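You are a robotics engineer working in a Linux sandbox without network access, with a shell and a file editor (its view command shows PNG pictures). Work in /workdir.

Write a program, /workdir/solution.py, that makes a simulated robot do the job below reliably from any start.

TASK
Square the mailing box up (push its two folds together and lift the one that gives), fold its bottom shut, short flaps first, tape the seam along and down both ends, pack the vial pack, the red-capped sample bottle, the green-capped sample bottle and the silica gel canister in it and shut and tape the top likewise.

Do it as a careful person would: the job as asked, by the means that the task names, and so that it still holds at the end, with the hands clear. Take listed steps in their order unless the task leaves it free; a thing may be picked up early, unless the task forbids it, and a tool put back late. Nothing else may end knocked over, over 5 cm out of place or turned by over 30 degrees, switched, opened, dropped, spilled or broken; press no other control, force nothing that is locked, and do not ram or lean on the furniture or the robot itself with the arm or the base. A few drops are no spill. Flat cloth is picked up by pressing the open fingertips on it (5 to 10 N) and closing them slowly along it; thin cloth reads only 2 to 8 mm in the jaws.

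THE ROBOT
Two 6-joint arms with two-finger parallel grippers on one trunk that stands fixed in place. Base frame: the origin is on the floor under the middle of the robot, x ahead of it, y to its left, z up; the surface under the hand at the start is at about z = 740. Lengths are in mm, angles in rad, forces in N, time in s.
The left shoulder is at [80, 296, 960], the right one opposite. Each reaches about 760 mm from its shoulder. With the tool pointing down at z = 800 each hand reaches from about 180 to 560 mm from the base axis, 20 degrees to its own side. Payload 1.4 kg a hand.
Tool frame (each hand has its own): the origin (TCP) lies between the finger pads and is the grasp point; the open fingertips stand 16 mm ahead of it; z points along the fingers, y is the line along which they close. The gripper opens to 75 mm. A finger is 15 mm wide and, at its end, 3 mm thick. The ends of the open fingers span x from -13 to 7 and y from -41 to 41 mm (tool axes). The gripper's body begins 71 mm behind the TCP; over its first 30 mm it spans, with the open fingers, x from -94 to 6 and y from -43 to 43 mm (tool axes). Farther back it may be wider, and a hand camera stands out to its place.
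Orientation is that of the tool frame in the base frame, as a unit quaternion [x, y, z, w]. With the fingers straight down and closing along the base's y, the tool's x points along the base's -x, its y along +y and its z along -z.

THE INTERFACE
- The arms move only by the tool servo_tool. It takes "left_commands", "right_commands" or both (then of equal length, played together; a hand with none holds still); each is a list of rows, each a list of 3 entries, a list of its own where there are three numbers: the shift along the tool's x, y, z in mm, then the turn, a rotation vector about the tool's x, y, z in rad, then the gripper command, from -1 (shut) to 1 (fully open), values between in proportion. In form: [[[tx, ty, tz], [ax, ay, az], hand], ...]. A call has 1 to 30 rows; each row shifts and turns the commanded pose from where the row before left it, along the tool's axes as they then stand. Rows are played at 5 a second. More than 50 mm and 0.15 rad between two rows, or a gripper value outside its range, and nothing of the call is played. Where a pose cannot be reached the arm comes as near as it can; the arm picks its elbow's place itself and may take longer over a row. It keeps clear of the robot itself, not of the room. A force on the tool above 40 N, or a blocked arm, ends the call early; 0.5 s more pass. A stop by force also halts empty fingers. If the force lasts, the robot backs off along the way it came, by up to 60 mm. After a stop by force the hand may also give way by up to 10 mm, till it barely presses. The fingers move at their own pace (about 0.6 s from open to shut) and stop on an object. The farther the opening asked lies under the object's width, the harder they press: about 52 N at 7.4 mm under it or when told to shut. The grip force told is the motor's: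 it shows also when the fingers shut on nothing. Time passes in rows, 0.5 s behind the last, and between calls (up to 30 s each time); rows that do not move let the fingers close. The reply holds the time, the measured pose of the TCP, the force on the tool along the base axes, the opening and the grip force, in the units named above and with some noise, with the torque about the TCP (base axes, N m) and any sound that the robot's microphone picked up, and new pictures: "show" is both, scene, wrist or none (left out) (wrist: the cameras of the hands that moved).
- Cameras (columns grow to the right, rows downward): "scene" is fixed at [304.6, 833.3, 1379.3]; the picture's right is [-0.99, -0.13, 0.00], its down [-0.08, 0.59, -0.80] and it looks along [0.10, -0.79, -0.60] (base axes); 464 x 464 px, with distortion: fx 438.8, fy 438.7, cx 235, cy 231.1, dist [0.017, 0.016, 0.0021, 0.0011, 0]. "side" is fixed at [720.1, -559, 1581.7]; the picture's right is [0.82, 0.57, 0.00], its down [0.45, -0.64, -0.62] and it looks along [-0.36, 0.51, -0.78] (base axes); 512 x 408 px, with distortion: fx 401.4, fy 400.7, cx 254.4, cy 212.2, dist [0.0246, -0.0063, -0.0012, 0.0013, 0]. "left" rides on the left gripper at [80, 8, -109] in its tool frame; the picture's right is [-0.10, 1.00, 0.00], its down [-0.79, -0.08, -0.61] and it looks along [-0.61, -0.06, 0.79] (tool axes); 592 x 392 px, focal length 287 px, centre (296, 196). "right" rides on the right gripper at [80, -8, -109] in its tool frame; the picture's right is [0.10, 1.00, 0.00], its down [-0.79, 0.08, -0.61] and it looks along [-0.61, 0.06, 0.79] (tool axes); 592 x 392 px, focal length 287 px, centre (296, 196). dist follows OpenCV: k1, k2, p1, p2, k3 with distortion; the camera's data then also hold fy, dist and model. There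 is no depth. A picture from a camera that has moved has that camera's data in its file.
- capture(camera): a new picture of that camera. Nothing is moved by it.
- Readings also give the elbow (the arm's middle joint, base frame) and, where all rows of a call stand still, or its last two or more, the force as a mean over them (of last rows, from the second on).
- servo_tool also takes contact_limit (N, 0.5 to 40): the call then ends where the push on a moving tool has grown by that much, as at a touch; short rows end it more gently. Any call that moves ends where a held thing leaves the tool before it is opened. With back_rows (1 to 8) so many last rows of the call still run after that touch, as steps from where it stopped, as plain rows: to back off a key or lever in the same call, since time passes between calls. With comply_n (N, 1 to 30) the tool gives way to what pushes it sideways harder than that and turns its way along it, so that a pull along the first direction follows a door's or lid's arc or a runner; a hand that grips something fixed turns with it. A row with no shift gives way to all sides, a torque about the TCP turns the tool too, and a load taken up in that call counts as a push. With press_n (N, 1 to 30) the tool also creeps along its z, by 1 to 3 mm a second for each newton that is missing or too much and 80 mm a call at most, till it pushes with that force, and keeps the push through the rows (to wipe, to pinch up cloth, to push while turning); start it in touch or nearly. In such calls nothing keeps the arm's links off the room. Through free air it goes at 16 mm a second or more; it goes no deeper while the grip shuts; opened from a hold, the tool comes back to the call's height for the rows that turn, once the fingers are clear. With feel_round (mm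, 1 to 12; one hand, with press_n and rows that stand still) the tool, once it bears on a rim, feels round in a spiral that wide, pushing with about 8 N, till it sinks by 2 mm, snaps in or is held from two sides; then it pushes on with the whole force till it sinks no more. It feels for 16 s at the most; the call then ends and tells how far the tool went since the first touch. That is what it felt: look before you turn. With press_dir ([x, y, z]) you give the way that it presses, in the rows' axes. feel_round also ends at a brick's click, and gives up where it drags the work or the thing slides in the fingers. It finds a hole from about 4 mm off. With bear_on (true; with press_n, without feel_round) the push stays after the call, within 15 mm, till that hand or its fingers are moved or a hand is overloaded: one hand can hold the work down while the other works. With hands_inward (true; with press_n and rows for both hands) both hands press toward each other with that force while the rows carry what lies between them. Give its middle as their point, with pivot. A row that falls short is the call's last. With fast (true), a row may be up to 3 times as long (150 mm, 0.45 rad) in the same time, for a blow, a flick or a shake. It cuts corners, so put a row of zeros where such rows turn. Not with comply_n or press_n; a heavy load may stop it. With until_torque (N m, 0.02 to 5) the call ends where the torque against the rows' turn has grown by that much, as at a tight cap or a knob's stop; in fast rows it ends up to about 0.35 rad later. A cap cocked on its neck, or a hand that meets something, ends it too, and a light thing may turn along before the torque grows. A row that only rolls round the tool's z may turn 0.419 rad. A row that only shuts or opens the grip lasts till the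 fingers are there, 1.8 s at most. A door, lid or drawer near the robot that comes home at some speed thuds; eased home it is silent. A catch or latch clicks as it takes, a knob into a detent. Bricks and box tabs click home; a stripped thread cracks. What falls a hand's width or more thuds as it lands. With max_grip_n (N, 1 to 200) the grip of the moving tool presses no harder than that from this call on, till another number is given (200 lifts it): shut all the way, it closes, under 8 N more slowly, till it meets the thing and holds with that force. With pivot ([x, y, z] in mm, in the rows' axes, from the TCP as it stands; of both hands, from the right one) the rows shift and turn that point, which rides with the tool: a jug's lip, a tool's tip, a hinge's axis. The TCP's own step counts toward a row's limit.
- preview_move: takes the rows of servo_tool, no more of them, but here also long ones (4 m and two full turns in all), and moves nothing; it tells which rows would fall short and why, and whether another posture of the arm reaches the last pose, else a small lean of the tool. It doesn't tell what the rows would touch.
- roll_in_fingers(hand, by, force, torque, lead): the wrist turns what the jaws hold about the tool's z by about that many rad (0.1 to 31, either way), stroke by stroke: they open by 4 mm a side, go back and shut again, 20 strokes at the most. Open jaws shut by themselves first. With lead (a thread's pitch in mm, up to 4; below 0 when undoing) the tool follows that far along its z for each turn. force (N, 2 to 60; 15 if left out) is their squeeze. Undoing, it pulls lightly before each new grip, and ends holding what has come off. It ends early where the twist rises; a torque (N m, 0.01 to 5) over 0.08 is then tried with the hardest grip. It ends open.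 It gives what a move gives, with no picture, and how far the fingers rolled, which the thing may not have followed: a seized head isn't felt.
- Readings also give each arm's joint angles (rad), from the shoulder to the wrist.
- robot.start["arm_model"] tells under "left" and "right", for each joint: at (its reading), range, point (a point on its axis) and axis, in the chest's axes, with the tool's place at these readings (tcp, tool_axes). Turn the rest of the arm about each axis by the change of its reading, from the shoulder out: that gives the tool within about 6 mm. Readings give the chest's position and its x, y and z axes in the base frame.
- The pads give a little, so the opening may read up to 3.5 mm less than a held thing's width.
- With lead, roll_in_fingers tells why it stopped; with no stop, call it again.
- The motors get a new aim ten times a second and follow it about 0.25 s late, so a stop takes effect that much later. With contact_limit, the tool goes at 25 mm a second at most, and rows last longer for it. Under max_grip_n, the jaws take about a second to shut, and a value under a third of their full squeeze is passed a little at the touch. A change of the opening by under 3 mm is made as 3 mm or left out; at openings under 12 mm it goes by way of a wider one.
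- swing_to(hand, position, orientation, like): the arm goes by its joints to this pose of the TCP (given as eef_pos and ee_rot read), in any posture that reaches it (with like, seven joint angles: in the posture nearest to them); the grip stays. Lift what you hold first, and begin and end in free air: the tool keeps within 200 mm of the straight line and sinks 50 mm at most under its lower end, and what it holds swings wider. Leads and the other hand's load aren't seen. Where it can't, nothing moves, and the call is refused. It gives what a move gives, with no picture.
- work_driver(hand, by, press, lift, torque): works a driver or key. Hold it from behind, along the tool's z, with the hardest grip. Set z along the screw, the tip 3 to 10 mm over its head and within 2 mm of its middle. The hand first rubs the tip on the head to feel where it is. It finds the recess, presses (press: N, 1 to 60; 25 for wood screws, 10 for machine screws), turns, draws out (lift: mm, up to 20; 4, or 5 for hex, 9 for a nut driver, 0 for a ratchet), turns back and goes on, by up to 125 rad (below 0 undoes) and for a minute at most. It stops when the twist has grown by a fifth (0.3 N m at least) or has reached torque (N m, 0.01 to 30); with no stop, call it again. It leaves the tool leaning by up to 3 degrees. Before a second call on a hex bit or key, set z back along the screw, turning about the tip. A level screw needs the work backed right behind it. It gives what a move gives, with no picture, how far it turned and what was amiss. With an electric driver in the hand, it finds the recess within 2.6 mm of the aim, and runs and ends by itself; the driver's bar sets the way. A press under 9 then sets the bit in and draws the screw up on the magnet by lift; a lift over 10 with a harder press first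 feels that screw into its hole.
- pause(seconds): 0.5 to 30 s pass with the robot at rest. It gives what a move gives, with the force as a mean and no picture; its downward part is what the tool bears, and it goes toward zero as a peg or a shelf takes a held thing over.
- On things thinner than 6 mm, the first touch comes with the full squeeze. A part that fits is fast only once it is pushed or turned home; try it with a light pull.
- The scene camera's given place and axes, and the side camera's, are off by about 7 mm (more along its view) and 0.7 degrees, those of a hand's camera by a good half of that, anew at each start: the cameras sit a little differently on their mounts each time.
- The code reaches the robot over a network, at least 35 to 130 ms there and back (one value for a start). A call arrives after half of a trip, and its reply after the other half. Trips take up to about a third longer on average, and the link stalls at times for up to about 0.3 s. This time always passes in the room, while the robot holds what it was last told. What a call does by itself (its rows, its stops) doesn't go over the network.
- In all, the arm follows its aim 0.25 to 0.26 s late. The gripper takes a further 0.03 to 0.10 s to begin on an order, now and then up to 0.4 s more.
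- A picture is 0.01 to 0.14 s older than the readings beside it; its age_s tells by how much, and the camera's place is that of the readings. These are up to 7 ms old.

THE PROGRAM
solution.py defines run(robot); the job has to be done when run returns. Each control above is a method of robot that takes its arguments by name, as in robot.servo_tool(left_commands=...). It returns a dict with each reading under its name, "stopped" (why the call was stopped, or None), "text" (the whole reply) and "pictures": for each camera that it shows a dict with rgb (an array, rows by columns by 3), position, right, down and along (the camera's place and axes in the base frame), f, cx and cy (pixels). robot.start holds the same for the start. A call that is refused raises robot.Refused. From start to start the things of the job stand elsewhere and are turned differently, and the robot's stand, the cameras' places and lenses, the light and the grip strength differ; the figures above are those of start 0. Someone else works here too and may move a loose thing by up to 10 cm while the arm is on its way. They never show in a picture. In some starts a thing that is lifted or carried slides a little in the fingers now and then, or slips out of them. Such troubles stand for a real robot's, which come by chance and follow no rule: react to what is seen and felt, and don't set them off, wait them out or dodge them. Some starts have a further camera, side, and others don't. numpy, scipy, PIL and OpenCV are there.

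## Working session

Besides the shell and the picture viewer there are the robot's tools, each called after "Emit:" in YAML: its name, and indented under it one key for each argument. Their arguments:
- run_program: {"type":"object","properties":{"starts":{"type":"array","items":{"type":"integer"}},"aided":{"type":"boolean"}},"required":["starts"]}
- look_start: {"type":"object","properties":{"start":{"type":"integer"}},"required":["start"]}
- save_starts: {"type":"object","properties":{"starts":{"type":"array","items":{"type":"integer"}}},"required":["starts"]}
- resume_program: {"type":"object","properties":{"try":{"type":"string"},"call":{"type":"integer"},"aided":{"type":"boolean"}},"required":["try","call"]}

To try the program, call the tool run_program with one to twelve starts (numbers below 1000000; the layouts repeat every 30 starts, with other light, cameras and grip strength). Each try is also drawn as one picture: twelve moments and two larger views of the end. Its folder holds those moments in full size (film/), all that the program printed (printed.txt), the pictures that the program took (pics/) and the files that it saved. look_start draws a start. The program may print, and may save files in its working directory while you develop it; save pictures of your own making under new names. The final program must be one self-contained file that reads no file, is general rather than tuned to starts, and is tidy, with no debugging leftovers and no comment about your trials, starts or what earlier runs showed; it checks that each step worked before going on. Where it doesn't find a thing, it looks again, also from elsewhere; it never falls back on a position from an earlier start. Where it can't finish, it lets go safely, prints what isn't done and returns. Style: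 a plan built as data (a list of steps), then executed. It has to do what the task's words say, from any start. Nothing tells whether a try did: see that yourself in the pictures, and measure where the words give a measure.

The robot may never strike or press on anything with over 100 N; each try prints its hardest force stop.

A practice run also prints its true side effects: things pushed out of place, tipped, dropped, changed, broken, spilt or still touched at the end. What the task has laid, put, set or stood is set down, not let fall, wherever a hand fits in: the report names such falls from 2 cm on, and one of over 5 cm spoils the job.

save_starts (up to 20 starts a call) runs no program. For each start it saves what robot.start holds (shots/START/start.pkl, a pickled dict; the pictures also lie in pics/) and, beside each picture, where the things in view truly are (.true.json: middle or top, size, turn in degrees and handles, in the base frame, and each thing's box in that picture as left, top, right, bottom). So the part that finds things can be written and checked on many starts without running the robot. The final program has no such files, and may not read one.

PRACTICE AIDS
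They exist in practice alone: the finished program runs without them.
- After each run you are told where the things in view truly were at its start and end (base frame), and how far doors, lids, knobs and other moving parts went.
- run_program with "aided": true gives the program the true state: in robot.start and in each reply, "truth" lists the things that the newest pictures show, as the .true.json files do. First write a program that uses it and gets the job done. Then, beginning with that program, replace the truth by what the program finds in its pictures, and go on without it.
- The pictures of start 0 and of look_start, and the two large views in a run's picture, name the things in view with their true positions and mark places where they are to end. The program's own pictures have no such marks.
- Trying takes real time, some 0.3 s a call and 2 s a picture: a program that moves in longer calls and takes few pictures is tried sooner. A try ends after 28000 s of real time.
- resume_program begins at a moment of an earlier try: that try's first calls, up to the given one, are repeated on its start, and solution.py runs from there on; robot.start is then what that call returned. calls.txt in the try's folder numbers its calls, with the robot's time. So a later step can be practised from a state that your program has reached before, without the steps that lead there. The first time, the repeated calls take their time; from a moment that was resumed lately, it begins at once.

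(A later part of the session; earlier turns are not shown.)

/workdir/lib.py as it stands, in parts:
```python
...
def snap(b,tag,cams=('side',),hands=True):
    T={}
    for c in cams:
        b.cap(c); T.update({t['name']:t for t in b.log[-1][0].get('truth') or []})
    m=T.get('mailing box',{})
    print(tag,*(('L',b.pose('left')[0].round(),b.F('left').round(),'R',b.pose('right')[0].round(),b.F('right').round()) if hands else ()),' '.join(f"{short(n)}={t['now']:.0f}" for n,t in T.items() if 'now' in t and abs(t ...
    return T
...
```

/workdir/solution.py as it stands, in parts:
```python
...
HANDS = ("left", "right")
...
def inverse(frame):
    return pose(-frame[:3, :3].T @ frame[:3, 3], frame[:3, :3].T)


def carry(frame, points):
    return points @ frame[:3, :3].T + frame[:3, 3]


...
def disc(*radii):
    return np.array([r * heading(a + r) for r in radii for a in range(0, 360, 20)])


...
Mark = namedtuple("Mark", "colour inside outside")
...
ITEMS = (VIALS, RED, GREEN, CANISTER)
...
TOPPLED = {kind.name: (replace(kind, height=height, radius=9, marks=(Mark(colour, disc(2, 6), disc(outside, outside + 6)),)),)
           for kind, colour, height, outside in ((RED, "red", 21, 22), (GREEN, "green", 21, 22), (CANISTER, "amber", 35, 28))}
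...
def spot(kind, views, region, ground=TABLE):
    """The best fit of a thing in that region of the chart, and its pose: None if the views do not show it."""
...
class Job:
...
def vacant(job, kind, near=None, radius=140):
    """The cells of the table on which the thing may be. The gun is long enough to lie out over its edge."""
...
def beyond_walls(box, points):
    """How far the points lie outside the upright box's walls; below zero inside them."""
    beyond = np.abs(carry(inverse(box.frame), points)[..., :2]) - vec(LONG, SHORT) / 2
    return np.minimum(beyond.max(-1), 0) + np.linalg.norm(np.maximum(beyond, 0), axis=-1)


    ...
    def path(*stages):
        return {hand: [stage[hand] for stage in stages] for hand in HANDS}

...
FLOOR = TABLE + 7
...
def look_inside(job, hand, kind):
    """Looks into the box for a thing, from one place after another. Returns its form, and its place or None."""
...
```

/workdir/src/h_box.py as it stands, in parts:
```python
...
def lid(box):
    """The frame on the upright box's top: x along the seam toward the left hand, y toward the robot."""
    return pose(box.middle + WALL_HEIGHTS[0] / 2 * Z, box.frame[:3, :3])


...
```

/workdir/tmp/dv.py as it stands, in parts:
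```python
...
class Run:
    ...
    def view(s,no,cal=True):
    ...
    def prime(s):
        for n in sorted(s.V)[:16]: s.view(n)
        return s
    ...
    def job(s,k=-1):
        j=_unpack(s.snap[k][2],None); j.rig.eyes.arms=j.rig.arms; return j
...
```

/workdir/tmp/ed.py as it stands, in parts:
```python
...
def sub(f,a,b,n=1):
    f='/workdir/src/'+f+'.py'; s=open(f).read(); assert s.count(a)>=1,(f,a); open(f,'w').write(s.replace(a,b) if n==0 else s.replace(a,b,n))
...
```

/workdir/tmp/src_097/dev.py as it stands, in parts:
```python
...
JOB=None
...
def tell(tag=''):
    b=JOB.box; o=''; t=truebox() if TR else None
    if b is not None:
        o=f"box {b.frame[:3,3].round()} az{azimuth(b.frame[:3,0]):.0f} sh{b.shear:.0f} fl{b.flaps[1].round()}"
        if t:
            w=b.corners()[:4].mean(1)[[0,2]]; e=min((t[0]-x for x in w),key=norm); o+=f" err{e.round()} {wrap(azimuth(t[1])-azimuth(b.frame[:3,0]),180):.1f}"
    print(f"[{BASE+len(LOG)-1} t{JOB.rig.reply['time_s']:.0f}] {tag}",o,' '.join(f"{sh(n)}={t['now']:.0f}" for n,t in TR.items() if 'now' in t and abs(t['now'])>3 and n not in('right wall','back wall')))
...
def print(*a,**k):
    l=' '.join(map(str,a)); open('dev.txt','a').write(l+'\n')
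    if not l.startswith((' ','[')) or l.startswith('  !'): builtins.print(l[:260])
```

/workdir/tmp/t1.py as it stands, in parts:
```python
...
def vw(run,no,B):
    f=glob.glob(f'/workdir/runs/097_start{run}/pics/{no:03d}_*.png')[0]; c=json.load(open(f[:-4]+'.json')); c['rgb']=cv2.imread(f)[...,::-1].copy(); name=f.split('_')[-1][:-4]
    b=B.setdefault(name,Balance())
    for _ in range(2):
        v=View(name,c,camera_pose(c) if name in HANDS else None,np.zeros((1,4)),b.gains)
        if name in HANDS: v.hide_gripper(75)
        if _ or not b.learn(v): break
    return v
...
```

View /workdir/tmp/m.png

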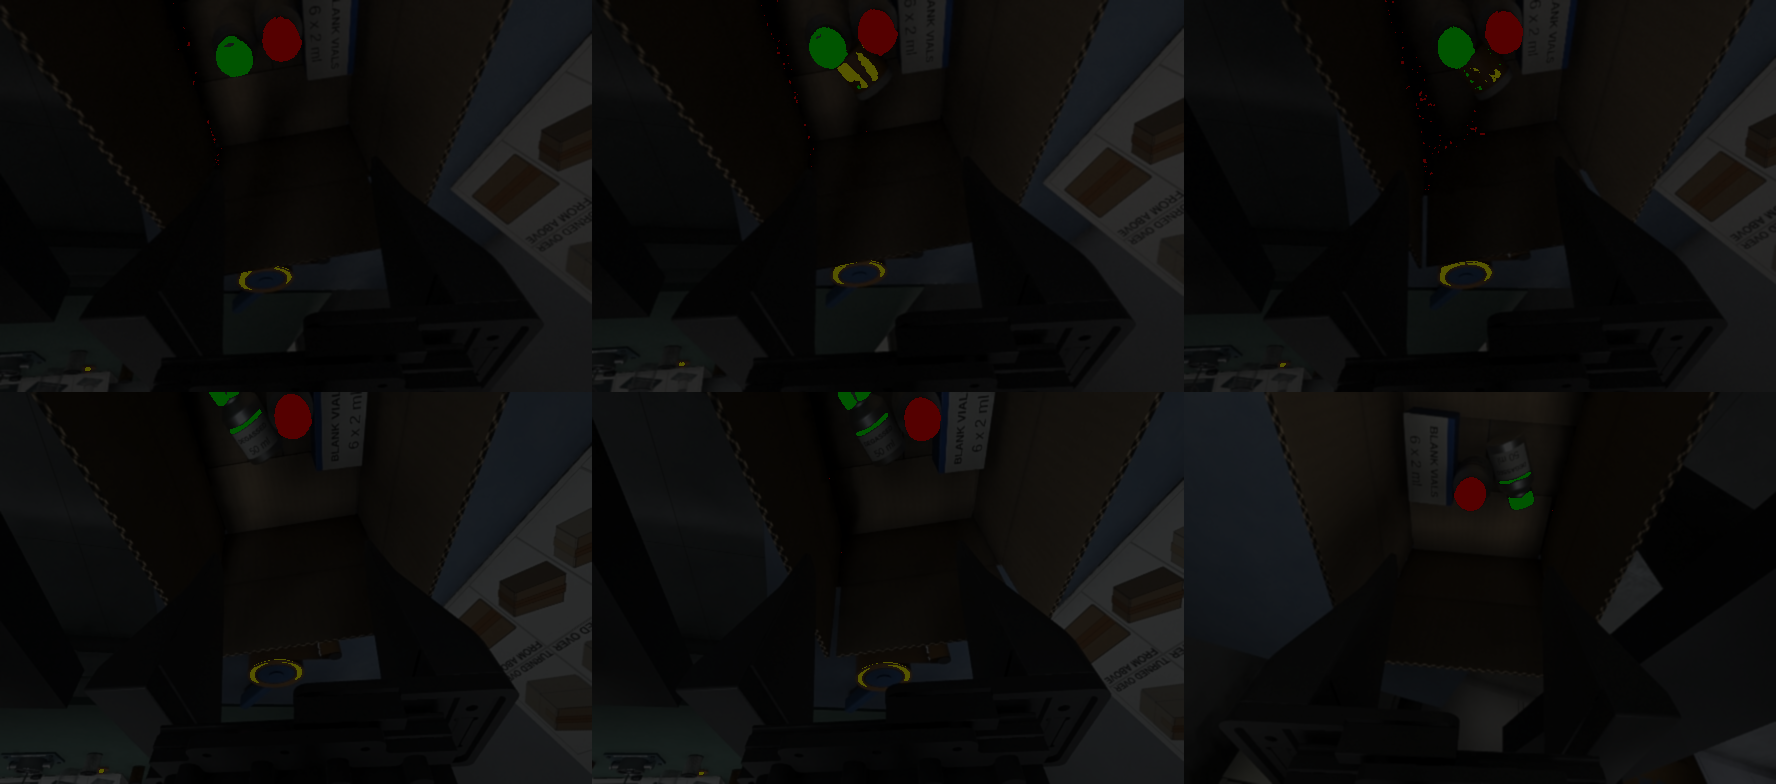

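```bash
cd /workdir; sed -i 's/        if name in HANDS: v.hide_gripper(75)/        v.free[230:]=0/' tmp/t1.py; cat > tmp/t3.py <<'E'
exec(open('/workdir/tmp/t1.py').read().split('reg=')[0])
B={}
for n in(4,5,9,10,13,14): vw(186,n,B)
for n,ps in((459,[(272,72),(262,72),(280,68),(268,80),(250,110),(320,100),(200,100),(400,60)]),(463,[(300,72),(296,66),(305,78),(330,110),(400,60)])):
    v=vw(186,n,B); print([tuple((v.colour[y,x]+6).round().astype(int).tolist()) for x,y in ps])
E
python3 tmp/t3.py; sed -i 's/"amber": .*/"amber": (red > 2.25 * blue) \& (red > 1.3 * green) \& (green > 1.4 * blue) \& (red > 75),/' src/e_things.py; sed '/^# mock/,$d' tmp/t1.py > tmp/t4.py; python3 tmp/t4.py
```

```text
[(132, 84, 51), (125, 78, 36), (115, 69, 27), (110, 65, 27), (96, 78, 57), (88, 70, 51), (29, 20, 11), (95, 77, 55)]
[(111, 71, 42), (112, 73, 46), (110, 68, 39), (72, 59, 42), (80, 65, 49)]
186 342 amber px 1561 | sil42 0.68 [467.  -6.]| sil35 -| gre70 -| gre21 -| red70 -| red21 -
186 427 amber px 1699 | sil42 0.66 [469.  -6.]| sil35 -| gre70 0.96 [384. -14.]| gre21 1.00 [386. -34.]| red70 0.92 [419.   5.]| red21 1.00 [426.  -9.]
186 459 amber px 3043 | sil42 0.65 [470.  -5.]| sil35 1.00 [419. -38.]| gre70 0.97 [385. -11.]| gre21 1.00 [387. -30.]| red70 0.88 [421.   8.]| red21 1.00 [428.  -9.]
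186 461 amber px 3371 | sil42 0.68 [468.  -5.]| sil35 1.00 [415. -43.]| gre70 0.94 [384. -12.]| gre21 1.00 [381. -33.]| red70 0.88 [419.   9.]| red21 1.00 [422. -11.]
186 463 amber px 2913 | sil42 0.72 [468.  -7.]| sil35 1.00 [420. -41.]| gre70 0.95 [383. -13.]| gre21 1.00 [392. -28.]| red70 0.91 [419.   6.]| red21 1.00 [432.  -8.]
195 381 amber px 2208 | gre70 -| gre21 -| sil42 0.64 [470. -38.]| sil35 -| red70 -| red21 -
195 410 amber px 348 | gre70 -| gre21 -| sil42 0.68 [483.  11.]| sil35 -| red70 0.92 [426.  23.]| red21 1.00 [423.  43.]
195 524 amber px 2455 | gre70 -| gre21 -| sil42 0.67 [387. -37.]| sil35 -| red70 0.88 [412.  -7.]| red21 0.95 [419. -25.]
195 526 amber px 2348 | gre70 -| gre21 -| sil42 0.73 [384. -39.]| sil35 -| red70 0.88 [413.  -6.]| red21 0.91 [417. -27.]
195 528 amber px 2485 | gre70 -| gre21 0.69 [353. -18.]| sil42 0.65 [465. -32.]| sil35 -| red70 0.89 [410. -10.]| red21 0.97 [419. -26.]
195 537 amber px 595 | gre70 0.62 [374.  15.]| gre21 0.97 [367.  37.]| sil42 0.69 [394.  -2.]| sil35 -| red70 0.87 [421.  34.]| red21 1.00 [418.  54.]
```

```bash
cd /workdir; python3 - <<'E'
import sys; sys.path.insert(0,'tmp')
from ed import sub
sub('k_pack','''        view = job.rig.view(hand)
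        for form in (kind, *TOPPLED.get(kind.name, ())):
            place = spot(form, [view], vacant(job, kind, job.box.middle, 130), FLOOR - 2)[1]
            if place is not None and beyond_walls(job.box, place[:3, 3]) < 0:
                tell(f"inside {across} {form.height} {carry(inverse(lid(job.box)), place[:3, 3])[:2]}")
                return form, place
''','''        views, region = [job.rig.view(hand)], vacant(job, kind, job.box.middle, 130)
        for form, least in ((kind, 0.78), (TOPPLED.get(kind.name, kind), 0.6), (kind, 0.5)):
            fit, place = spot(form, views, region, FLOOR - 2)
            if fit > least and beyond_walls(job.box, place[:3, 3]) < 0:
                tell(f"inside {across} {form.height} {carry(inverse(lid(job.box)), place[:3, 3])[:2]}")
                return form, place
''')
sub('e_things','''(replace(kind, height=height, radius=9, marks=(Mark(colour, disc(2, 6), disc(outside, outside + 6)),)),)''','''replace(kind, height=height, radius=9, marks=(Mark(colour, disc(2, 6), disc(outside, outside + 6)),))''')
E
cat > tmp/t5.py <<'E'
exec(open('/workdir/tmp/dv.py').read())
R=Run('92:163').prime()
k=[i for i,s in enumerate(R.snap) if s[1] and 'top: fold the short' in s[1]][0]; n1=R.snap[k][0]
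j=R.job(k); JOB=j; tell=lambda *a:None
nos=[n for n in sorted(R.V) if n<n1 and R.V[n][1] in HANDS][-3:]
for n in nos:
    v=R.view(n); j.rig.travel=lambda **k:None; j.rig.view=lambda h:v
    for kind in ITEMS:
        f,p=look_inside(j,v.name,kind); print(n,kind.name,f is kind,None if p is None else p[:3,3])
E
python3 tmp/t5.py; ./bd final; python3 - <<'E'
import ast,collections
t=ast.parse(open('/workdir/solution.py').read())
n=[x.name for x in t.body if isinstance(x,(ast.FunctionDef,ast.ClassDef))]+[y.id for x in t.body if isinstance(x,ast.Assign) for tg in x.targets for y in ast.walk(tg) if isinstance(y,ast.Name)]
print([k for k,v in collections.Counter(n).items() if v>1])
E
grep -c "tell(" solution.py; diff <(cat tmp/src_097/h_box.py) src/h_box.py
```

```text
422 vial pack True None
422 red-capped sample bottle True None
422 green-capped sample bottle True None
422 silica gel canister False [359.5  88.1 745. ]
424 vial pack True None
424 red-capped sample bottle True None
424 green-capped sample bottle True None
424 silica gel canister False [358.2  81.8 745. ]
447 vial pack True [456.4   5.  745. ]
447 red-capped sample bottle True [409.   7. 745.]
447 green-capped sample bottle True [364. -10. 745.]
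447 silica gel canister True [399. -35. 745.]
['Goal', 'Fit', 'Mark', 'Lean', 'Berth']
0
15c15
<     along, slant, most = heading(angle), (40, 34, 48)[job.attempt % 3], 27 + 3 * min(job.attempt, 1)
---
>     along, slant = heading(angle), (40, 34, 48)[job.attempt % 3]
52c52
<         for force in (10, 19, most):
---
>         for force in (10, 19, 27):
55c55,61
<         rig.move(pace=6, hold=3, left=stop(most), right=push(most, -1, 28))
---
>         rig.move(pace=6, hold=3, left=stop(27), right=push(27, -1, 28))
>         tell(f"lift {span()-at_first:.0f} {rig.point('left', TIP) - centre} {rig.point('right', TIP) - centre} {rig.reply['left_contact_force']} {rig.reply['right_contact_force']}")
>         for force in (30, 33) if job.attempt else ():
>             if span() > at_first - 10:
>                 rig.move(pace=6, left=stop(force))
>                 rig.pause(2)
>                 tell(f"harder {force} {span()-at_first:.0f} {rig.point('left', TIP) - centre} {rig.point('right', TIP) - centre} {rig.reply['left_contact_force']} {rig.reply['right_contact_force']}")
```

Emit:
run_program:
  starts: [196,186,197,198,199,200,201,202,203,204,205,206]

```text
start 196: the program ran to its end; ended at 1584 s after 568 calls; force stops 0; side effects: none; picture: runs/098_start196/film.png
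truly, at the start (base frame, mm): mailing box middle [493.0, 33.0, 742.0], turned -77.0 degrees; vial pack middle [559.0, 294.0, 759.0], turned -172.0 degrees; mailing box inside top [450.0, 24.0, 828.0], turned -77.0 degrees; red-capped sample bottle middle [336.0, -287.0, 775.0], turned -86.0 degrees; green-capped sample bottle middle [517.0, 371.0, 775.0], turned 166.0 degrees; silica gel canister middle [383.0, 214.0, 761.0], turned 37.0 degrees; mailing box left bottom flap middle [398.0, 48.0, 749.0], turned to 0.0 degrees (shut 90.0, open 0.0); mailing box front bottom flap middle [402.0, 13.0, 742.0], turned to 0.0 degrees (shut 90.0, open 0.0); mailing box back bottom flap middle [439.0, -153.0, 752.0], turned to 0.0 degrees (shut 90.0, open 0.0); mailing box right bottom flap middle [450.0, -186.0, 745.0], turned to -0.0 degrees (shut 90.0, open 0.0); mailing box left wall middle [486.0, 68.0, 749.0], turned to 2.0 degrees (shut 90.0, open 0.0); mailing box back wall middle [530.0, -133.0, 752.0], turned to 178.0 degrees (shut 90.0, open 0.0); mailing box right wall middle [538.0, -167.0, 745.0], turned to 2.0 degrees (shut 90.0, open 0.0); mailing box left top flap middle [574.0, 87.0, 749.0], turned to 0.0 degrees (shut 90.0, open 0.0); mailing box front top flap middle [585.0, 54.0, 742.0], turned to 0.0 degrees (shut 90.0, open 0.0); mailing box back top flap middle [622.0, -112.0, 752.0], turned to 0.0 degrees (shut 90.0, open 0.0)
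truly, at the end (base frame, mm): mailing box middle [493.0, -88.0, 792.0], turned -60.0 degrees; vial pack middle [463.0, -107.0, 766.0], turned 121.0 degrees; mailing box inside top [419.0, -132.0, 748.0], turned -60.0 degrees; red-capped sample bottle middle [420.0, -117.0, 778.0], turned 34.0 degrees; green-capped sample bottle middle [381.0, -140.0, 778.0], turned 100.0 degrees; mailing box back top flap middle [384.0, -159.0, 843.0], turned to 89.9 degrees (shut 90.0, open 0.0); mailing box right top flap middle [459.0, -203.0, 837.0], turned to 92.6 degrees (shut 90.0, open 0.0); mailing box back wall middle [347.0, -181.0, 792.0], turned to 92.1 degrees (shut 90.0, open 0.0); mailing box front top flap middle [456.0, -110.0, 843.0], turned to 90.3 degrees (shut 90.0, open 0.0); mailing box left top flap middle [381.0, -66.0, 837.0], turned to 93.3 degrees (shut 90.0, open 0.0); mailing box right wall middle [482.0, -239.0, 792.0], turned to 87.9 degrees (shut 90.0, open 0.0); mailing box back bottom flap middle [384.0, -159.0, 742.0], turned to 90.0 degrees (shut 90.0, open 0.0); mailing box left wall middle [358.0, -29.0, 792.0], turned to 87.9 degrees (shut 90.0, open 0.0); mailing box left bottom flap middle [382.0, -66.0, 745.0], turned to 89.7 degrees (shut 90.0, open 0.0); mailing box front bottom flap middle [456.0, -110.0, 742.0], turned to 90.0 degrees (shut 90.0, open 0.0)
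truly, parts that move: mailing box left bottom flap turns from 90 (shut) to 0 (open) degrees: 0 at the start, 0 to 152.7 on the way, 89.7 at the end; mailing box front bottom flap turns from 90 (shut) to 0 (open) degrees: 0 at the start, -0.1 to 90.4 on the way, 90 at the end; mailing box back bottom flap turns from 90 (shut) to 0 (open) degrees: 0 at the start, -15.8 to 90.3 on the way, 90 at the end; mailing box right bottom flap turns from 90 (shut) to 0 (open) degrees: -0 at the start, -0 to 151.7 on the way, 89.7 at the end; mailing box left wall turns from 90 (shut) to 0 (open) degrees: 2 at the start, 2 to 135 on the way, 87.9 at the end; mailing box back wall turns from 90 (shut) to 0 (open) degrees: 178 at the start, 45 to 178 on the way, 92.1 at the end; mailing box right wall turns from 90 (shut) to 0 (open) degrees: 2 at the start, 2 to 135 on the way, 87.9 at the end; mailing box left top flap turns from 90 (shut) to 0 (open) degrees: 0 at the start, 0 to 153.3 on the way, 93.3 at the end
put the tape gun back: a move was cut short (stopped in row 8 (right hand): the held thing left the tool; the commanded pose is now the measured one)
The box is packed, shut and taped.

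start 186: the program ran to its end; ended at 1477 s after 520 calls; force stops 0; side effects: none; picture: runs/098_start186/film.png
truly, at the start (base frame, mm): mailing box middle [460.0, 105.0, 742.0], turned -90.0 degrees; vial pack middle [339.0, 398.0, 759.0], turned 92.0 degrees; mailing box inside top [415.0, 105.0, 828.0], turned -90.0 degrees; red-capped sample bottle middle [452.0, -242.0, 775.0], turned -43.0 degrees; green-capped sample bottle middle [435.0, 372.0, 775.0], turned 134.0 degrees; silica gel canister middle [583.0, 292.0, 761.0], turned -120.0 degrees; mailing box back bottom flap middle [366.0, -65.0, 752.0], turned to 0.0 degrees (shut 90.0, open 0.0); mailing box right bottom flap middle [370.0, -100.0, 745.0], turned to -0.0 degrees (shut 90.0, open 0.0); mailing box left bottom flap middle [370.0, 140.0, 749.0], turned to 0.0 degrees (shut 90.0, open 0.0); mailing box front bottom flap middle [366.0, 105.0, 742.0], turned to 0.0 degrees (shut 90.0, open 0.0); mailing box back wall middle [460.0, -65.0, 752.0], turned to 178.0 degrees (shut 90.0, open 0.0); mailing box left wall middle [460.0, 140.0, 749.0], turned to 2.0 degrees (shut 90.0, open 0.0); mailing box right wall middle [460.0, -100.0, 745.0], turned to 2.0 degrees (shut 90.0, open 0.0); mailing box left top flap middle [550.0, 140.0, 749.0], turned to 0.0 degrees (shut 90.0, open 0.0); mailing box back top flap middle [554.0, -65.0, 752.0], turned to 0.0 degrees (shut 90.0, open 0.0); mailing box right top flap middle [550.0, -100.0, 745.0], turned to -0.0 degrees (shut 90.0, open 0.0)
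truly, at the end (base frame, mm): mailing box middle [497.0, -98.0, 792.0], turned -59.0 degrees; mailing box back top flap middle [389.0, -171.0, 843.0], turned to 89.8 degrees (shut 90.0, open 0.0); mailing box right top flap middle [464.0, -214.0, 836.0], turned to 93.6 degrees (shut 90.0, open 0.0); mailing box back wall middle [352.0, -193.0, 792.0], turned to 92.2 degrees (shut 90.0, open 0.0); mailing box front top flap middle [460.0, -120.0, 843.0], turned to 90.4 degrees (shut 90.0, open 0.0); mailing box left top flap middle [385.0, -77.0, 835.0], turned to 94.9 degrees (shut 90.0, open 0.0); mailing box right wall middle [488.0, -250.0, 792.0], turned to 87.8 degrees (shut 90.0, open 0.0); mailing box left wall middle [362.0, -41.0, 792.0], turned to 87.8 degrees (shut 90.0, open 0.0); blue tape gun middle [478.0, -357.0, 769.0], turned 3.0 degrees
truly, parts that move: mailing box back bottom flap turns from 90 (shut) to 0 (open) degrees: 0 at the start, -15.4 to 90.4 on the way, 89.9 at the end; mailing box right bottom flap turns from 90 (shut) to 0 (open) degrees: -0 at the start, -0 to 153.7 on the way, 89.7 at the end; mailing box left bottom flap turns from 90 (shut) to 0 (open) degrees: 0 at the start, 0 to 154.8 on the way, 89.7 at the end; mailing box front bottom flap turns from 90 (shut) to 0 (open) degrees: 0 at the start, 0 to 90.4 on the way, 89.9 at the end; mailing box back wall turns from 90 (shut) to 0 (open) degrees: 178 at the start, 45 to 178 on the way, 92.2 at the end; mailing box left wall turns from 90 (shut) to 0 (open) degrees: 2 at the start, 2 to 135 on the way, 87.8 at the end; mailing box right wall turns from 90 (shut) to 0 (open) degrees: 2 at the start, 2 to 135 on the way, 87.8 at the end; mailing box left top flap turns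 from 90 (shut) to 0 (open) degrees: 0 at the start, 0 to 155.8 on the way, 94.9 at the end
The box is packed, shut and taped.

start 197: the program did not end by itself; ended at 38 s after 29 calls; force stops 0; side effects: none; picture: runs/098_start197/film.png
truly, at the start (base frame, mm): mailing box middle [364.0, -23.0, 742.0], turned -94.0 degrees; vial pack middle [351.0, 168.0, 759.0], turned 63.0 degrees; mailing box inside top [320.0, -20.0, 828.0], turned -94.0 degrees; red-capped sample bottle middle [293.0, -354.0, 775.0], turned -71.0 degrees; green-capped sample bottle middle [342.0, 255.0, 775.0], turned 164.0 degrees; silica gel canister middle [578.0, 84.0, 761.0], turned -38.0 degrees; mailing box back bottom flap middle [259.0, -186.0, 752.0], turned to 0.0 degrees (shut 90.0, open 0.0); mailing box back wall middle [353.0, -192.0, 752.0], turned to 178.0 degrees (shut 90.0, open 0.0); mailing box right bottom flap middle [261.0, -221.0, 745.0], turned to -0.0 degrees (shut 90.0, open 0.0); mailing box left bottom flap middle [277.0, 18.0, 749.0], turned to 0.0 degrees (shut 90.0, open 0.0); mailing box right wall middle [350.0, -228.0, 745.0], turned to 2.0 degrees (shut 90.0, open 0.0); mailing box left wall middle [366.0, 12.0, 749.0], turned to 2.0 degrees (shut 90.0, open 0.0); mailing box front bottom flap middle [270.0, -17.0, 742.0], turned to 0.0 degrees (shut 90.0, open 0.0); mailing box back top flap middle [446.0, -199.0, 752.0], turned to 0.0 degrees (shut 90.0, open 0.0); mailing box right top flap middle [440.0, -233.0, 745.0], turned to -0.0 degrees (shut 90.0, open 0.0); mailing box left top flap middle [456.0, 6.0, 749.0], turned to 0.0 degrees (shut 90.0, open 0.0)
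truly, at the end (base frame, mm): mailing box middle [364.0, -23.0, 742.0], turned -94.0 degrees; vial pack middle [351.0, 168.0, 759.0], turned 63.0 degrees; mailing box inside top [320.0, -20.0, 828.0], turned -94.0 degrees; red-capped sample bottle middle [293.0, -354.0, 775.0], turned -71.0 degrees; green-capped sample bottle middle [342.0, 255.0, 775.0], turned 164.0 degrees; silica gel canister middle [578.0, 84.0, 761.0], turned -38.0 degrees; blue tape gun middle [474.0, -544.0, 769.0], turned 9.0 degrees; mailing box right wall middle [350.0, -228.0, 745.0], turned to 2.0 degrees (shut 90.0, open 0.0); mailing box right top flap middle [440.0, -233.0, 745.0], turned to -0.0 degrees (shut 90.0, open 0.0); mailing box right bottom flap middle [261.0, -221.0, 745.0], turned to -0.0 degrees (shut 90.0, open 0.0); mailing box back wall middle [353.0, -192.0, 752.0], turned to 178.0 degrees (shut 90.0, open 0.0); mailing box back top flap middle [446.0, -199.0, 752.0], turned to 0.0 degrees (shut 90.0, open 0.0); mailing box back bottom flap middle [259.0, -186.0, 752.0], turned to 0.0 degrees (shut 90.0, open 0.0)
truly, parts that move: mailing box back bottom flap turns from 90 (shut) to 0 (open) degrees: 0 at the start, 0 to 0 on the way, 0 at the end; mailing box back wall turns from 90 (shut) to 0 (open) degrees: 178 at the start, 178 to 178 on the way, 178 at the end; mailing box right bottom flap turns from 90 (shut) to 0 (open) degrees: -0 at the start, -0 to -0 on the way, -0 at the end; mailing box left bottom flap turns from 90 (shut) to 0 (open) degrees: 0 at the start, 0 to 0 on the way, 0 at the end; mailing box right wall turns from 90 (shut) to 0 (open) degrees: 2 at the start, 2 to 2 on the way, 2 at the end; mailing box left wall turns from 90 (shut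) to 0 (open) degrees: 2 at the start, 2 to 2 on the way, 2 at the end; mailing box front bottom flap turns from 90 (shut) to 0 (open) degrees: 0 at the start, 0 to 0 on the way, 0 at the end; mailing box back top flap turns from 90 (shut) to 0 (open) degrees: 0 at the start, 0 to 0 on the way, 0 at the end

start 198: the program ran to its end; ended at 1583 s after 571 calls; force stops 0; side effects: none; picture: runs/098_start198/film.png
truly, at the start (base frame, mm): mailing box middle [510.0, 46.0, 742.0], turned -87.0 degrees; vial pack middle [542.0, 305.0, 759.0], turned 179.0 degrees; mailing box inside top [465.0, 44.0, 828.0], turned -87.0 degrees; red-capped sample bottle middle [423.0, -270.0, 775.0], turned 53.0 degrees; green-capped sample bottle middle [663.0, 296.0, 775.0], turned 58.0 degrees; silica gel canister middle [445.0, 225.0, 761.0], turned 28.0 degrees; mailing box back bottom flap middle [425.0, -129.0, 752.0], turned to 0.0 degrees (shut 90.0, open 0.0); mailing box right bottom flap middle [430.0, -164.0, 745.0], turned to -0.0 degrees (shut 90.0, open 0.0); mailing box front bottom flap middle [416.0, 41.0, 742.0], turned to 0.0 degrees (shut 90.0, open 0.0); mailing box left bottom flap middle [418.0, 76.0, 749.0], turned to 0.0 degrees (shut 90.0, open 0.0); mailing box back wall middle [518.0, -124.0, 752.0], turned to 178.0 degrees (shut 90.0, open 0.0); mailing box right wall middle [520.0, -159.0, 745.0], turned to 2.0 degrees (shut 90.0, open 0.0); mailing box left wall middle [508.0, 81.0, 749.0], turned to 2.0 degrees (shut 90.0, open 0.0); mailing box back top flap middle [612.0, -119.0, 752.0], turned to 0.0 degrees (shut 90.0, open 0.0); mailing box right top flap middle [610.0, -154.0, 745.0], turned to -0.0 degrees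 (shut 90.0, open 0.0); blue tape gun middle [468.0, -381.0, 769.0], turned -2.0 degrees
truly, at the end (base frame, mm): mailing box middle [502.0, -71.0, 792.0], turned -56.0 degrees; mailing box back top flap middle [398.0, -150.0, 843.0], turned to 90.1 degrees (shut 90.0, open 0.0); mailing box back wall middle [363.0, -174.0, 792.0], turned to 92.2 degrees (shut 90.0, open 0.0); mailing box right top flap middle [476.0, -188.0, 838.0], turned to 92.1 degrees (shut 90.0, open 0.0); mailing box left top flap middle [389.0, -57.0, 835.0], turned to 96.0 degrees (shut 90.0, open 0.0); mailing box front top flap middle [467.0, -95.0, 843.0], turned to 90.4 degrees (shut 90.0, open 0.0); mailing box right wall middle [501.0, -223.0, 792.0], turned to 87.8 degrees (shut 90.0, open 0.0); mailing box left wall middle [363.0, -22.0, 792.0], turned to 87.8 degrees (shut 90.0, open 0.0); blue tape gun middle [465.0, -382.0, 769.0], turned -1.0 degrees
truly, parts that move: mailing box back bottom flap turns from 90 (shut) to 0 (open) degrees: 0 at the start, -16 to 90.3 on the way, 90 at the end; mailing box right bottom flap turns from 90 (shut) to 0 (open) degrees: -0 at the start, -0 to 151.8 on the way, 89.7 at the end; mailing box front bottom flap turns from 90 (shut) to 0 (open) degrees: 0 at the start, 0 to 90.4 on the way, 90 at the end; mailing box left bottom flap turns from 90 (shut) to 0 (open) degrees: 0 at the start, 0 to 154.9 on the way, 89.7 at the end; mailing box back wall turns from 90 (shut) to 0 (open) degrees: 178 at the start, 45 to 178 on the way, 92.2 at the end; mailing box right wall turns from 90 (shut) to 0 (open) degrees: 2 at the start, 2 to 135 on the way, 87.8 at the end; mailing box left wall turns from 90 (shut) to 0 (open) degrees: 2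 at the start, 2 to 135 on the way, 87.8 at the end; mailing box back top flap turns from 90 (shut) to 0 (open) degrees: 0 at the start, -0.9 to 90.3 on the way, 90.1 at the end
The box is packed, shut and taped.

start 199: the program ran to its end; ended at 1581 s after 569 calls; force stops 0; side effects: none; picture: runs/098_start199/film.png
truly, at the start (base frame, mm): mailing box middle [473.0, 1.0, 742.0], turned -96.0 degrees; vial pack middle [387.0, 219.0, 759.0], turned 98.0 degrees; mailing box inside top [429.0, 6.0, 828.0], turned -96.0 degrees; red-capped sample bottle middle [301.0, -335.0, 775.0], turned 125.0 degrees; green-capped sample bottle middle [279.0, 212.0, 775.0], turned -74.0 degrees; silica gel canister middle [475.0, 181.0, 761.0], turned 164.0 degrees; mailing box left bottom flap middle [387.0, 45.0, 749.0], turned to 0.0 degrees (shut 90.0, open 0.0); mailing box front bottom flap middle [380.0, 11.0, 742.0], turned to 0.0 degrees (shut 90.0, open 0.0); mailing box back bottom flap middle [363.0, -158.0, 752.0], turned to 0.0 degrees (shut 90.0, open 0.0); mailing box left wall middle [477.0, 36.0, 749.0], turned to 2.0 degrees (shut 90.0, open 0.0); mailing box right bottom flap middle [363.0, -194.0, 745.0], turned to -0.0 degrees (shut 90.0, open 0.0); mailing box back wall middle [456.0, -168.0, 752.0], turned to 178.0 degrees (shut 90.0, open 0.0); mailing box right wall middle [452.0, -203.0, 745.0], turned to 2.0 degrees (shut 90.0, open 0.0); mailing box left top flap middle [566.0, 27.0, 749.0], turned to 0.0 degrees (shut 90.0, open 0.0); mailing box front top flap middle [567.0, -9.0, 742.0], turned to 0.0 degrees (shut 90.0, open 0.0); mailing box back top flap middle [549.0, -178.0, 752.0], turned to 0.0 degrees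 (shut 90.0, open 0.0)
truly, at the end (base frame, mm): mailing box middle [496.0, -96.0, 792.0], turned -60.0 degrees; mailing box back top flap middle [386.0, -167.0, 843.0], turned to 89.8 degrees (shut 90.0, open 0.0); mailing box right top flap middle [461.0, -211.0, 838.0], turned to 91.8 degrees (shut 90.0, open 0.0); mailing box back wall middle [349.0, -189.0, 792.0], turned to 92.2 degrees (shut 90.0, open 0.0); mailing box left top flap middle [384.0, -74.0, 836.0], turned to 94.7 degrees (shut 90.0, open 0.0); mailing box front top flap middle [459.0, -118.0, 843.0], turned to 90.4 degrees (shut 90.0, open 0.0); mailing box right wall middle [484.0, -248.0, 792.0], turned to 87.8 degrees (shut 90.0, open 0.0); mailing box left wall middle [361.0, -37.0, 792.0], turned to 87.8 degrees (shut 90.0, open 0.0); blue tape gun middle [509.0, -460.0, 769.0], turned 28.0 degrees
truly, parts that move: mailing box left bottom flap turns from 90 (shut) to 0 (open) degrees: 0 at the start, 0 to 156.7 on the way, 89.7 at the end; mailing box front bottom flap turns from 90 (shut) to 0 (open) degrees: 0 at the start, -1.5 to 90.4 on the way, 89.9 at the end; mailing box back bottom flap turns from 90 (shut) to 0 (open) degrees: 0 at the start, -15.6 to 90.3 on the way, 89.9 at the end; mailing box left wall turns from 90 (shut) to 0 (open) degrees: 2 at the start, 2 to 135 on the way, 87.8 at the end; mailing box right bottom flap turns from 90 (shut) to 0 (open) degrees: -0 at the start, -0 to 150.7 on the way, 89.7 at the end; mailing box back wall turns from 90 (shut) to 0 (open) degrees: 178 at the start, 45 to 178 on the way, 92.2 at the end; mailing box right wall turns from 90 (shut) to 0 (open) degrees: 2 at the start, 2 to 135 on the way, 87.8 at the end; mailing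 box left top flap turns from 90 (shut) to 0 (open) degrees: 0 at the start, 0 to 155.6 on the way, 94.7 at the end
The box is packed, shut and taped.

start 200: the program ran to its end; ended at 1630 s after 566 calls; force stops 0; side effects: none; picture: runs/098_start200/film.png
truly, at the start (base frame, mm): mailing box middle [510.0, 55.0, 742.0], turned -90.0 degrees; vial pack middle [431.0, 339.0, 759.0], turned -53.0 degrees; mailing box inside top [465.0, 55.0, 828.0], turned -90.0 degrees; red-capped sample bottle middle [485.0, -280.0, 775.0], turned 120.0 degrees; green-capped sample bottle middle [642.0, 258.0, 775.0], turned -166.0 degrees; silica gel canister middle [406.0, 202.0, 761.0], turned -3.0 degrees; mailing box back bottom flap middle [416.0, -115.0, 752.0], turned to 0.0 degrees (shut 90.0, open 0.0); mailing box left bottom flap middle [420.0, 90.0, 749.0], turned to 0.0 degrees (shut 90.0, open 0.0); mailing box right bottom flap middle [420.0, -150.0, 745.0], turned to -0.0 degrees (shut 90.0, open 0.0); mailing box front bottom flap middle [416.0, 55.0, 742.0], turned to 0.0 degrees (shut 90.0, open 0.0); mailing box left wall middle [510.0, 90.0, 749.0], turned to 2.0 degrees (shut 90.0, open 0.0); mailing box back wall middle [510.0, -115.0, 752.0], turned to 178.0 degrees (shut 90.0, open 0.0); mailing box right wall middle [510.0, -150.0, 745.0], turned to 2.0 degrees (shut 90.0, open 0.0); mailing box left top flap middle [600.0, 90.0, 749.0], turned to 0.0 degrees (shut 90.0, open 0.0); mailing box front top flap middle [604.0, 55.0, 742.0], turned to 0.0 degrees (shut 90.0, open 0.0); mailing box back top flap middle [604.0, -115.0, 752.0], turned to 0.0 degrees (shut 90.0, open 0.0)
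truly, at the end (base frame, mm): mailing box middle [499.0, -90.0, 792.0], turned -60.0 degrees; mailing box back top flap middle [389.0, -160.0, 843.0], turned to 90.1 degrees (shut 90.0, open 0.0); mailing box right top flap middle [464.0, -205.0, 838.0], turned to 91.8 degrees (shut 90.0, open 0.0); mailing box back wall middle [351.0, -182.0, 792.0], turned to 91.8 degrees (shut 90.0, open 0.0); mailing box left top flap middle [387.0, -67.0, 838.0], turned to 92.0 degrees (shut 90.0, open 0.0); mailing box front top flap middle [462.0, -112.0, 843.0], turned to 90.3 degrees (shut 90.0, open 0.0); mailing box right wall middle [486.0, -242.0, 792.0], turned to 88.2 degrees (shut 90.0, open 0.0); mailing box left wall middle [364.0, -31.0, 792.0], turned to 88.2 degrees (shut 90.0, open 0.0); blue tape gun middle [525.0, -407.0, 769.0], turned 2.0 degrees
truly, parts that move: mailing box back bottom flap turns from 90 (shut) to 0 (open) degrees: 0 at the start, -15.1 to 90.4 on the way, 90 at the end; mailing box left bottom flap turns from 90 (shut) to 0 (open) degrees: 0 at the start, 0 to 151.8 on the way, 89.7 at the end; mailing box right bottom flap turns from 90 (shut) to 0 (open) degrees: -0 at the start, -0 to 154.5 on the way, 89.7 at the end; mailing box front bottom flap turns from 90 (shut) to 0 (open) degrees: 0 at the start, 0 to 90.4 on the way, 90 at the end; mailing box left wall turns from 90 (shut) to 0 (open) degrees: 2 at the start, 2 to 135 on the way, 88.2 at the end; mailing box back wall turns from 90 (shut) to 0 (open) degrees: 178 at the start, 45 to 178 on the way, 91.8 at the end; mailing box right wall turns from 90 (shut) to 0 (open) degrees: 2 at the start, 2 to 135 on the way, 88.2 at the end; mailing box left top flap turns from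 90 (shut) to 0 (open) degrees: 0 at the start, 0 to 151.2 on the way, 92 at the end
The box is packed, shut and taped.

start 201: the program ran to its end; ended at 1665 s after 613 calls; force stops 0; side effects: none; picture: runs/098_start201/film.png
truly, at the start (base frame, mm): mailing box middle [441.0, 33.0, 742.0], turned -68.0 degrees; vial pack middle [408.0, 296.0, 759.0], turned 31.0 degrees; mailing box inside top [399.0, 17.0, 828.0], turned -68.0 degrees; red-capped sample bottle middle [475.0, -305.0, 775.0], turned 94.0 degrees; green-capped sample bottle middle [596.0, 288.0, 775.0], turned -62.0 degrees; silica gel canister middle [596.0, 222.0, 761.0], turned -92.0 degrees; blue tape gun middle [497.0, -418.0, 769.0], turned -1.0 degrees; mailing box left wall middle [428.0, 66.0, 749.0], turned to 2.0 degrees (shut 90.0, open 0.0); mailing box left bottom flap middle [344.0, 32.0, 749.0], turned to 0.0 degrees (shut 90.0, open 0.0); mailing box left top flap middle [511.0, 99.0, 749.0], turned to 0.0 degrees (shut 90.0, open 0.0); mailing box front bottom flap middle [354.0, -2.0, 742.0], turned to 0.0 degrees (shut 90.0, open 0.0); mailing box right bottom flap middle [433.0, -191.0, 745.0], turned to -0.0 degrees (shut 90.0, open 0.0); mailing box back bottom flap middle [417.0, -159.0, 752.0], turned to 0.0 degrees (shut 90.0, open 0.0); mailing box front top flap middle [528.0, 68.0, 742.0], turned to 0.0 degrees (shut 90.0, open 0.0); mailing box right wall middle [517.0, -158.0, 745.0], turned to 2.0 degrees (shut 90.0, open 0.0); mailing box back wall middle [504.0, -125.0, 752.0], turned to 178.0 degrees (shut 90.0, open 0.0)
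truly, at the end (base frame, mm): mailing box middle [482.0, -89.0, 792.0], turned -57.0 degrees; mailing box back top flap middle [376.0, -165.0, 843.0], turned to 90.1 degrees (shut 90.0, open 0.0); mailing box right top flap middle [452.0, -205.0, 837.0], turned to 92.2 degrees (shut 90.0, open 0.0); mailing box back wall middle [340.0, -188.0, 792.0], turned to 92.2 degrees (shut 90.0, open 0.0); mailing box left top flap middle [370.0, -71.0, 837.0], turned to 93.4 degrees (shut 90.0, open 0.0); mailing box front top flap middle [446.0, -112.0, 843.0], turned to 90.3 degrees (shut 90.0, open 0.0); mailing box right wall middle [477.0, -241.0, 792.0], turned to 87.8 degrees (shut 90.0, open 0.0); mailing box left wall middle [345.0, -36.0, 792.0], turned to 87.8 degrees (shut 90.0, open 0.0); blue tape gun middle [497.0, -420.0, 769.0], turned 0.0 degrees
truly, parts that move: mailing box left wall turns from 90 (shut) to 0 (open) degrees: 2 at the start, 2 to 135 on the way, 87.8 at the end; mailing box left bottom flap turns from 90 (shut) to 0 (open) degrees: 0 at the start, 0 to 157.5 on the way, 89.7 at the end; mailing box left top flap turns from 90 (shut) to 0 (open) degrees: 0 at the start, 0 to 153.6 on the way, 93.4 at the end; mailing box front bottom flap turns from 90 (shut) to 0 (open) degrees: 0 at the start, -2.7 to 90.4 on the way, 90 at the end; mailing box right bottom flap turns from 90 (shut) to 0 (open) degrees: -0 at the start, -0 to 150.6 on the way, 89.7 at the end; mailing box back bottom flap turns from 90 (shut) to 0 (open) degrees: 0 at the start, -16.6 to 90.3 on the way, 89.9 at the end; mailing box front top flap turns from 90 (shut) to 0 (open) degrees: 0 at the start, -17.5 to 90.4 on the way, 90.3 at the end; mailing box right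 wall turns from 90 (shut) to 0 (open) degrees: 2 at the start, 2 to 135 on the way, 87.8 at the end
The box is packed, shut and taped.

start 202: the program ran to its end; ended at 1671 s after 603 calls; force stops 0; side effects: none; picture: runs/098_start202/film.png
truly, at the start (base frame, mm): mailing box middle [458.0, 144.0, 742.0], turned -86.0 degrees; vial pack middle [572.0, 382.0, 759.0], turned 10.0 degrees; mailing box inside top [414.0, 141.0, 828.0], turned -86.0 degrees; red-capped sample bottle middle [357.0, -192.0, 775.0], turned 11.0 degrees; green-capped sample bottle middle [359.0, 326.0, 775.0], turned -171.0 degrees; silica gel canister middle [475.0, 359.0, 761.0], turned -99.0 degrees; mailing box back bottom flap middle [376.0, -32.0, 752.0], turned to 0.0 degrees (shut 90.0, open 0.0); mailing box right bottom flap middle [383.0, -67.0, 745.0], turned to -0.0 degrees (shut 90.0, open 0.0); mailing box front bottom flap middle [364.0, 137.0, 742.0], turned to 0.0 degrees (shut 90.0, open 0.0); mailing box left bottom flap middle [366.0, 173.0, 749.0], turned to 0.0 degrees (shut 90.0, open 0.0); mailing box back wall middle [470.0, -25.0, 752.0], turned to 178.0 degrees (shut 90.0, open 0.0); mailing box right wall middle [472.0, -61.0, 745.0], turned to 2.0 degrees (shut 90.0, open 0.0); mailing box left wall middle [456.0, 179.0, 749.0], turned to 2.0 degrees (shut 90.0, open 0.0); mailing box back top flap middle [563.0, -19.0, 752.0], turned to 0.0 degrees (shut 90.0, open 0.0); mailing box right top flap middle [562.0, -54.0, 745.0], turned to -0.0 degrees (shut 90.0, open 0.0); mailing box front top flap middle [552.0, 150.0, 742.0], turned to 0.0 degrees (shut 90.0, open 0.0)
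truly, at the end (base frame, mm): mailing box middle [505.0, -83.0, 792.0], turned -58.0 degrees; mailing box back top flap middle [398.0, -158.0, 843.0], turned to 90.1 degrees (shut 90.0, open 0.0); mailing box right top flap middle [474.0, -200.0, 836.0], turned to 94.6 degrees (shut 90.0, open 0.0); mailing box back wall middle [361.0, -181.0, 792.0], turned to 92.2 degrees (shut 90.0, open 0.0); mailing box left top flap middle [392.0, -64.0, 834.0], turned to 96.6 degrees (shut 90.0, open 0.0); mailing box front top flap middle [468.0, -106.0, 843.0], turned to 90.4 degrees (shut 90.0, open 0.0); mailing box right wall middle [498.0, -235.0, 792.0], turned to 87.8 degrees (shut 90.0, open 0.0); mailing box left wall middle [368.0, -29.0, 792.0], turned to 87.8 degrees (shut 90.0, open 0.0); blue tape gun middle [522.0, -378.0, 769.0], turned -4.0 degrees
truly, parts that move: mailing box back bottom flap turns from 90 (shut) to 0 (open) degrees: 0 at the start, -15.8 to 90.4 on the way, 90 at the end; mailing box right bottom flap turns from 90 (shut) to 0 (open) degrees: -0 at the start, -0 to 153.8 on the way, 89.7 at the end; mailing box front bottom flap turns from 90 (shut) to 0 (open) degrees: 0 at the start, -2 to 90.4 on the way, 90 at the end; mailing box left bottom flap turns from 90 (shut) to 0 (open) degrees: 0 at the start, 0 to 158.2 on the way, 89.7 at the end; mailing box back wall turns from 90 (shut) to 0 (open) degrees: 178 at the start, 45 to 178 on the way, 92.2 at the end; mailing box right wall turns from 90 (shut) to 0 (open) degrees: 2 at the start, 2 to 135 on the way, 87.8 at the end; mailing box left wall turns from 90 (shut) to 0 (open) degrees: 2 at the start, 2 to 135 on the way, 87.8 at the end; mailing box back top flap turns from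 90 (shut) to 0 (open) degrees: 0 at the start, 0 to 90.4 on the way, 90.1 at the end
pack the vial pack: there is no room to take the vial pack
The box is packed, shut and taped.

start 203: the program ran to its end; ended at 1671 s after 596 calls; force stops 0; side effects: none; picture: runs/098_start203/film.png
truly, at the start (base frame, mm): vial pack middle [369.0, 324.0, 759.0], turned -168.0 degrees; mailing box inside top [539.0, 57.0, 828.0], turned -167.0 degrees; red-capped sample bottle middle [424.0, -290.0, 775.0], turned 141.0 degrees; green-capped sample bottle middle [309.0, 234.0, 775.0], turned -157.0 degrees; silica gel canister middle [505.0, 249.0, 761.0], turned -23.0 degrees; mailing box right wall middle [349.0, -32.0, 745.0], turned to 2.0 degrees (shut 90.0, open 0.0); mailing box back bottom flap middle [363.0, 67.0, 752.0], turned to 0.0 degrees (shut 90.0, open 0.0); mailing box back wall middle [383.0, -25.0, 752.0], turned to 178.0 degrees (shut 90.0, open 0.0); mailing box right bottom flap middle [329.0, 55.0, 745.0], turned to -0.0 degrees (shut 90.0, open 0.0); mailing box right top flap middle [369.0, -120.0, 745.0], turned to -0.0 degrees (shut 90.0, open 0.0); mailing box back top flap middle [404.0, -116.0, 752.0], turned to 0.0 degrees (shut 90.0, open 0.0); mailing box front bottom flap middle [528.0, 105.0, 742.0], turned to 0.0 degrees (shut 90.0, open 0.0); mailing box left bottom flap middle [563.0, 109.0, 749.0], turned to 0.0 degrees (shut 90.0, open 0.0); mailing box front top flap middle [570.0, -78.0, 742.0], turned to 0.0 degrees (shut 90.0, open 0.0); mailing box left wall middle [583.0, 21.0, 749.0], turned to 2.0 degrees (shut 90.0, open 0.0); mailing box left top flap middle [603.0, -66.0, 749.0], turned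 to 0.0 degrees (shut 90.0, open 0.0)
truly, at the end (base frame, mm): mailing box middle [489.0, -92.0, 792.0], turned -60.0 degrees; mailing box back top flap middle [378.0, -162.0, 843.0], turned to 89.7 degrees (shut 90.0, open 0.0); mailing box right top flap middle [452.0, -206.0, 838.0], turned to 91.7 degrees (shut 90.0, open 0.0); mailing box back wall middle [341.0, -183.0, 792.0], turned to 92.2 degrees (shut 90.0, open 0.0); mailing box front top flap middle [451.0, -113.0, 843.0], turned to 90.4 degrees (shut 90.0, open 0.0); mailing box left top flap middle [377.0, -68.0, 834.0], turned to 97.4 degrees (shut 90.0, open 0.0); mailing box right wall middle [475.0, -243.0, 792.0], turned to 87.8 degrees (shut 90.0, open 0.0); mailing box left wall middle [354.0, -32.0, 792.0], turned to 87.8 degrees (shut 90.0, open 0.0); blue tape gun middle [415.0, -408.0, 769.0], turned 4.0 degrees
truly, parts that move: mailing box right wall turns from 90 (shut) to 0 (open) degrees: 2 at the start, 2 to 135 on the way, 87.8 at the end; mailing box back bottom flap turns from 90 (shut) to 0 (open) degrees: 0 at the start, -15.6 to 90.4 on the way, 89.9 at the end; mailing box back wall turns from 90 (shut) to 0 (open) degrees: 178 at the start, 45 to 178 on the way, 92.2 at the end; mailing box right bottom flap turns from 90 (shut) to 0 (open) degrees: -0 at the start, -0 to 152.7 on the way, 89.7 at the end; mailing box right top flap turns from 90 (shut) to 0 (open) degrees: -0 at the start, -0 to 149.3 on the way, 91.7 at the end; mailing box back top flap turns from 90 (shut) to 0 (open) degrees: 0 at the start, 0 to 90.3 on the way, 89.7 at the end; mailing box front bottom flap turns from 90 (shut) to 0 (open) degrees: 0 at the start, -1.5 to 90.4 on the way, 89.9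 at the end; mailing box left bottom flap turns from 90 (shut) to 0 (open) degrees: 0 at the start, 0 to 156 on the way, 89.7 at the end
The box is packed, shut and taped.

start 204: the program ran to its end; ended at 1534 s after 555 calls; force stops 0; side effects: none; picture: runs/098_start204/film.png
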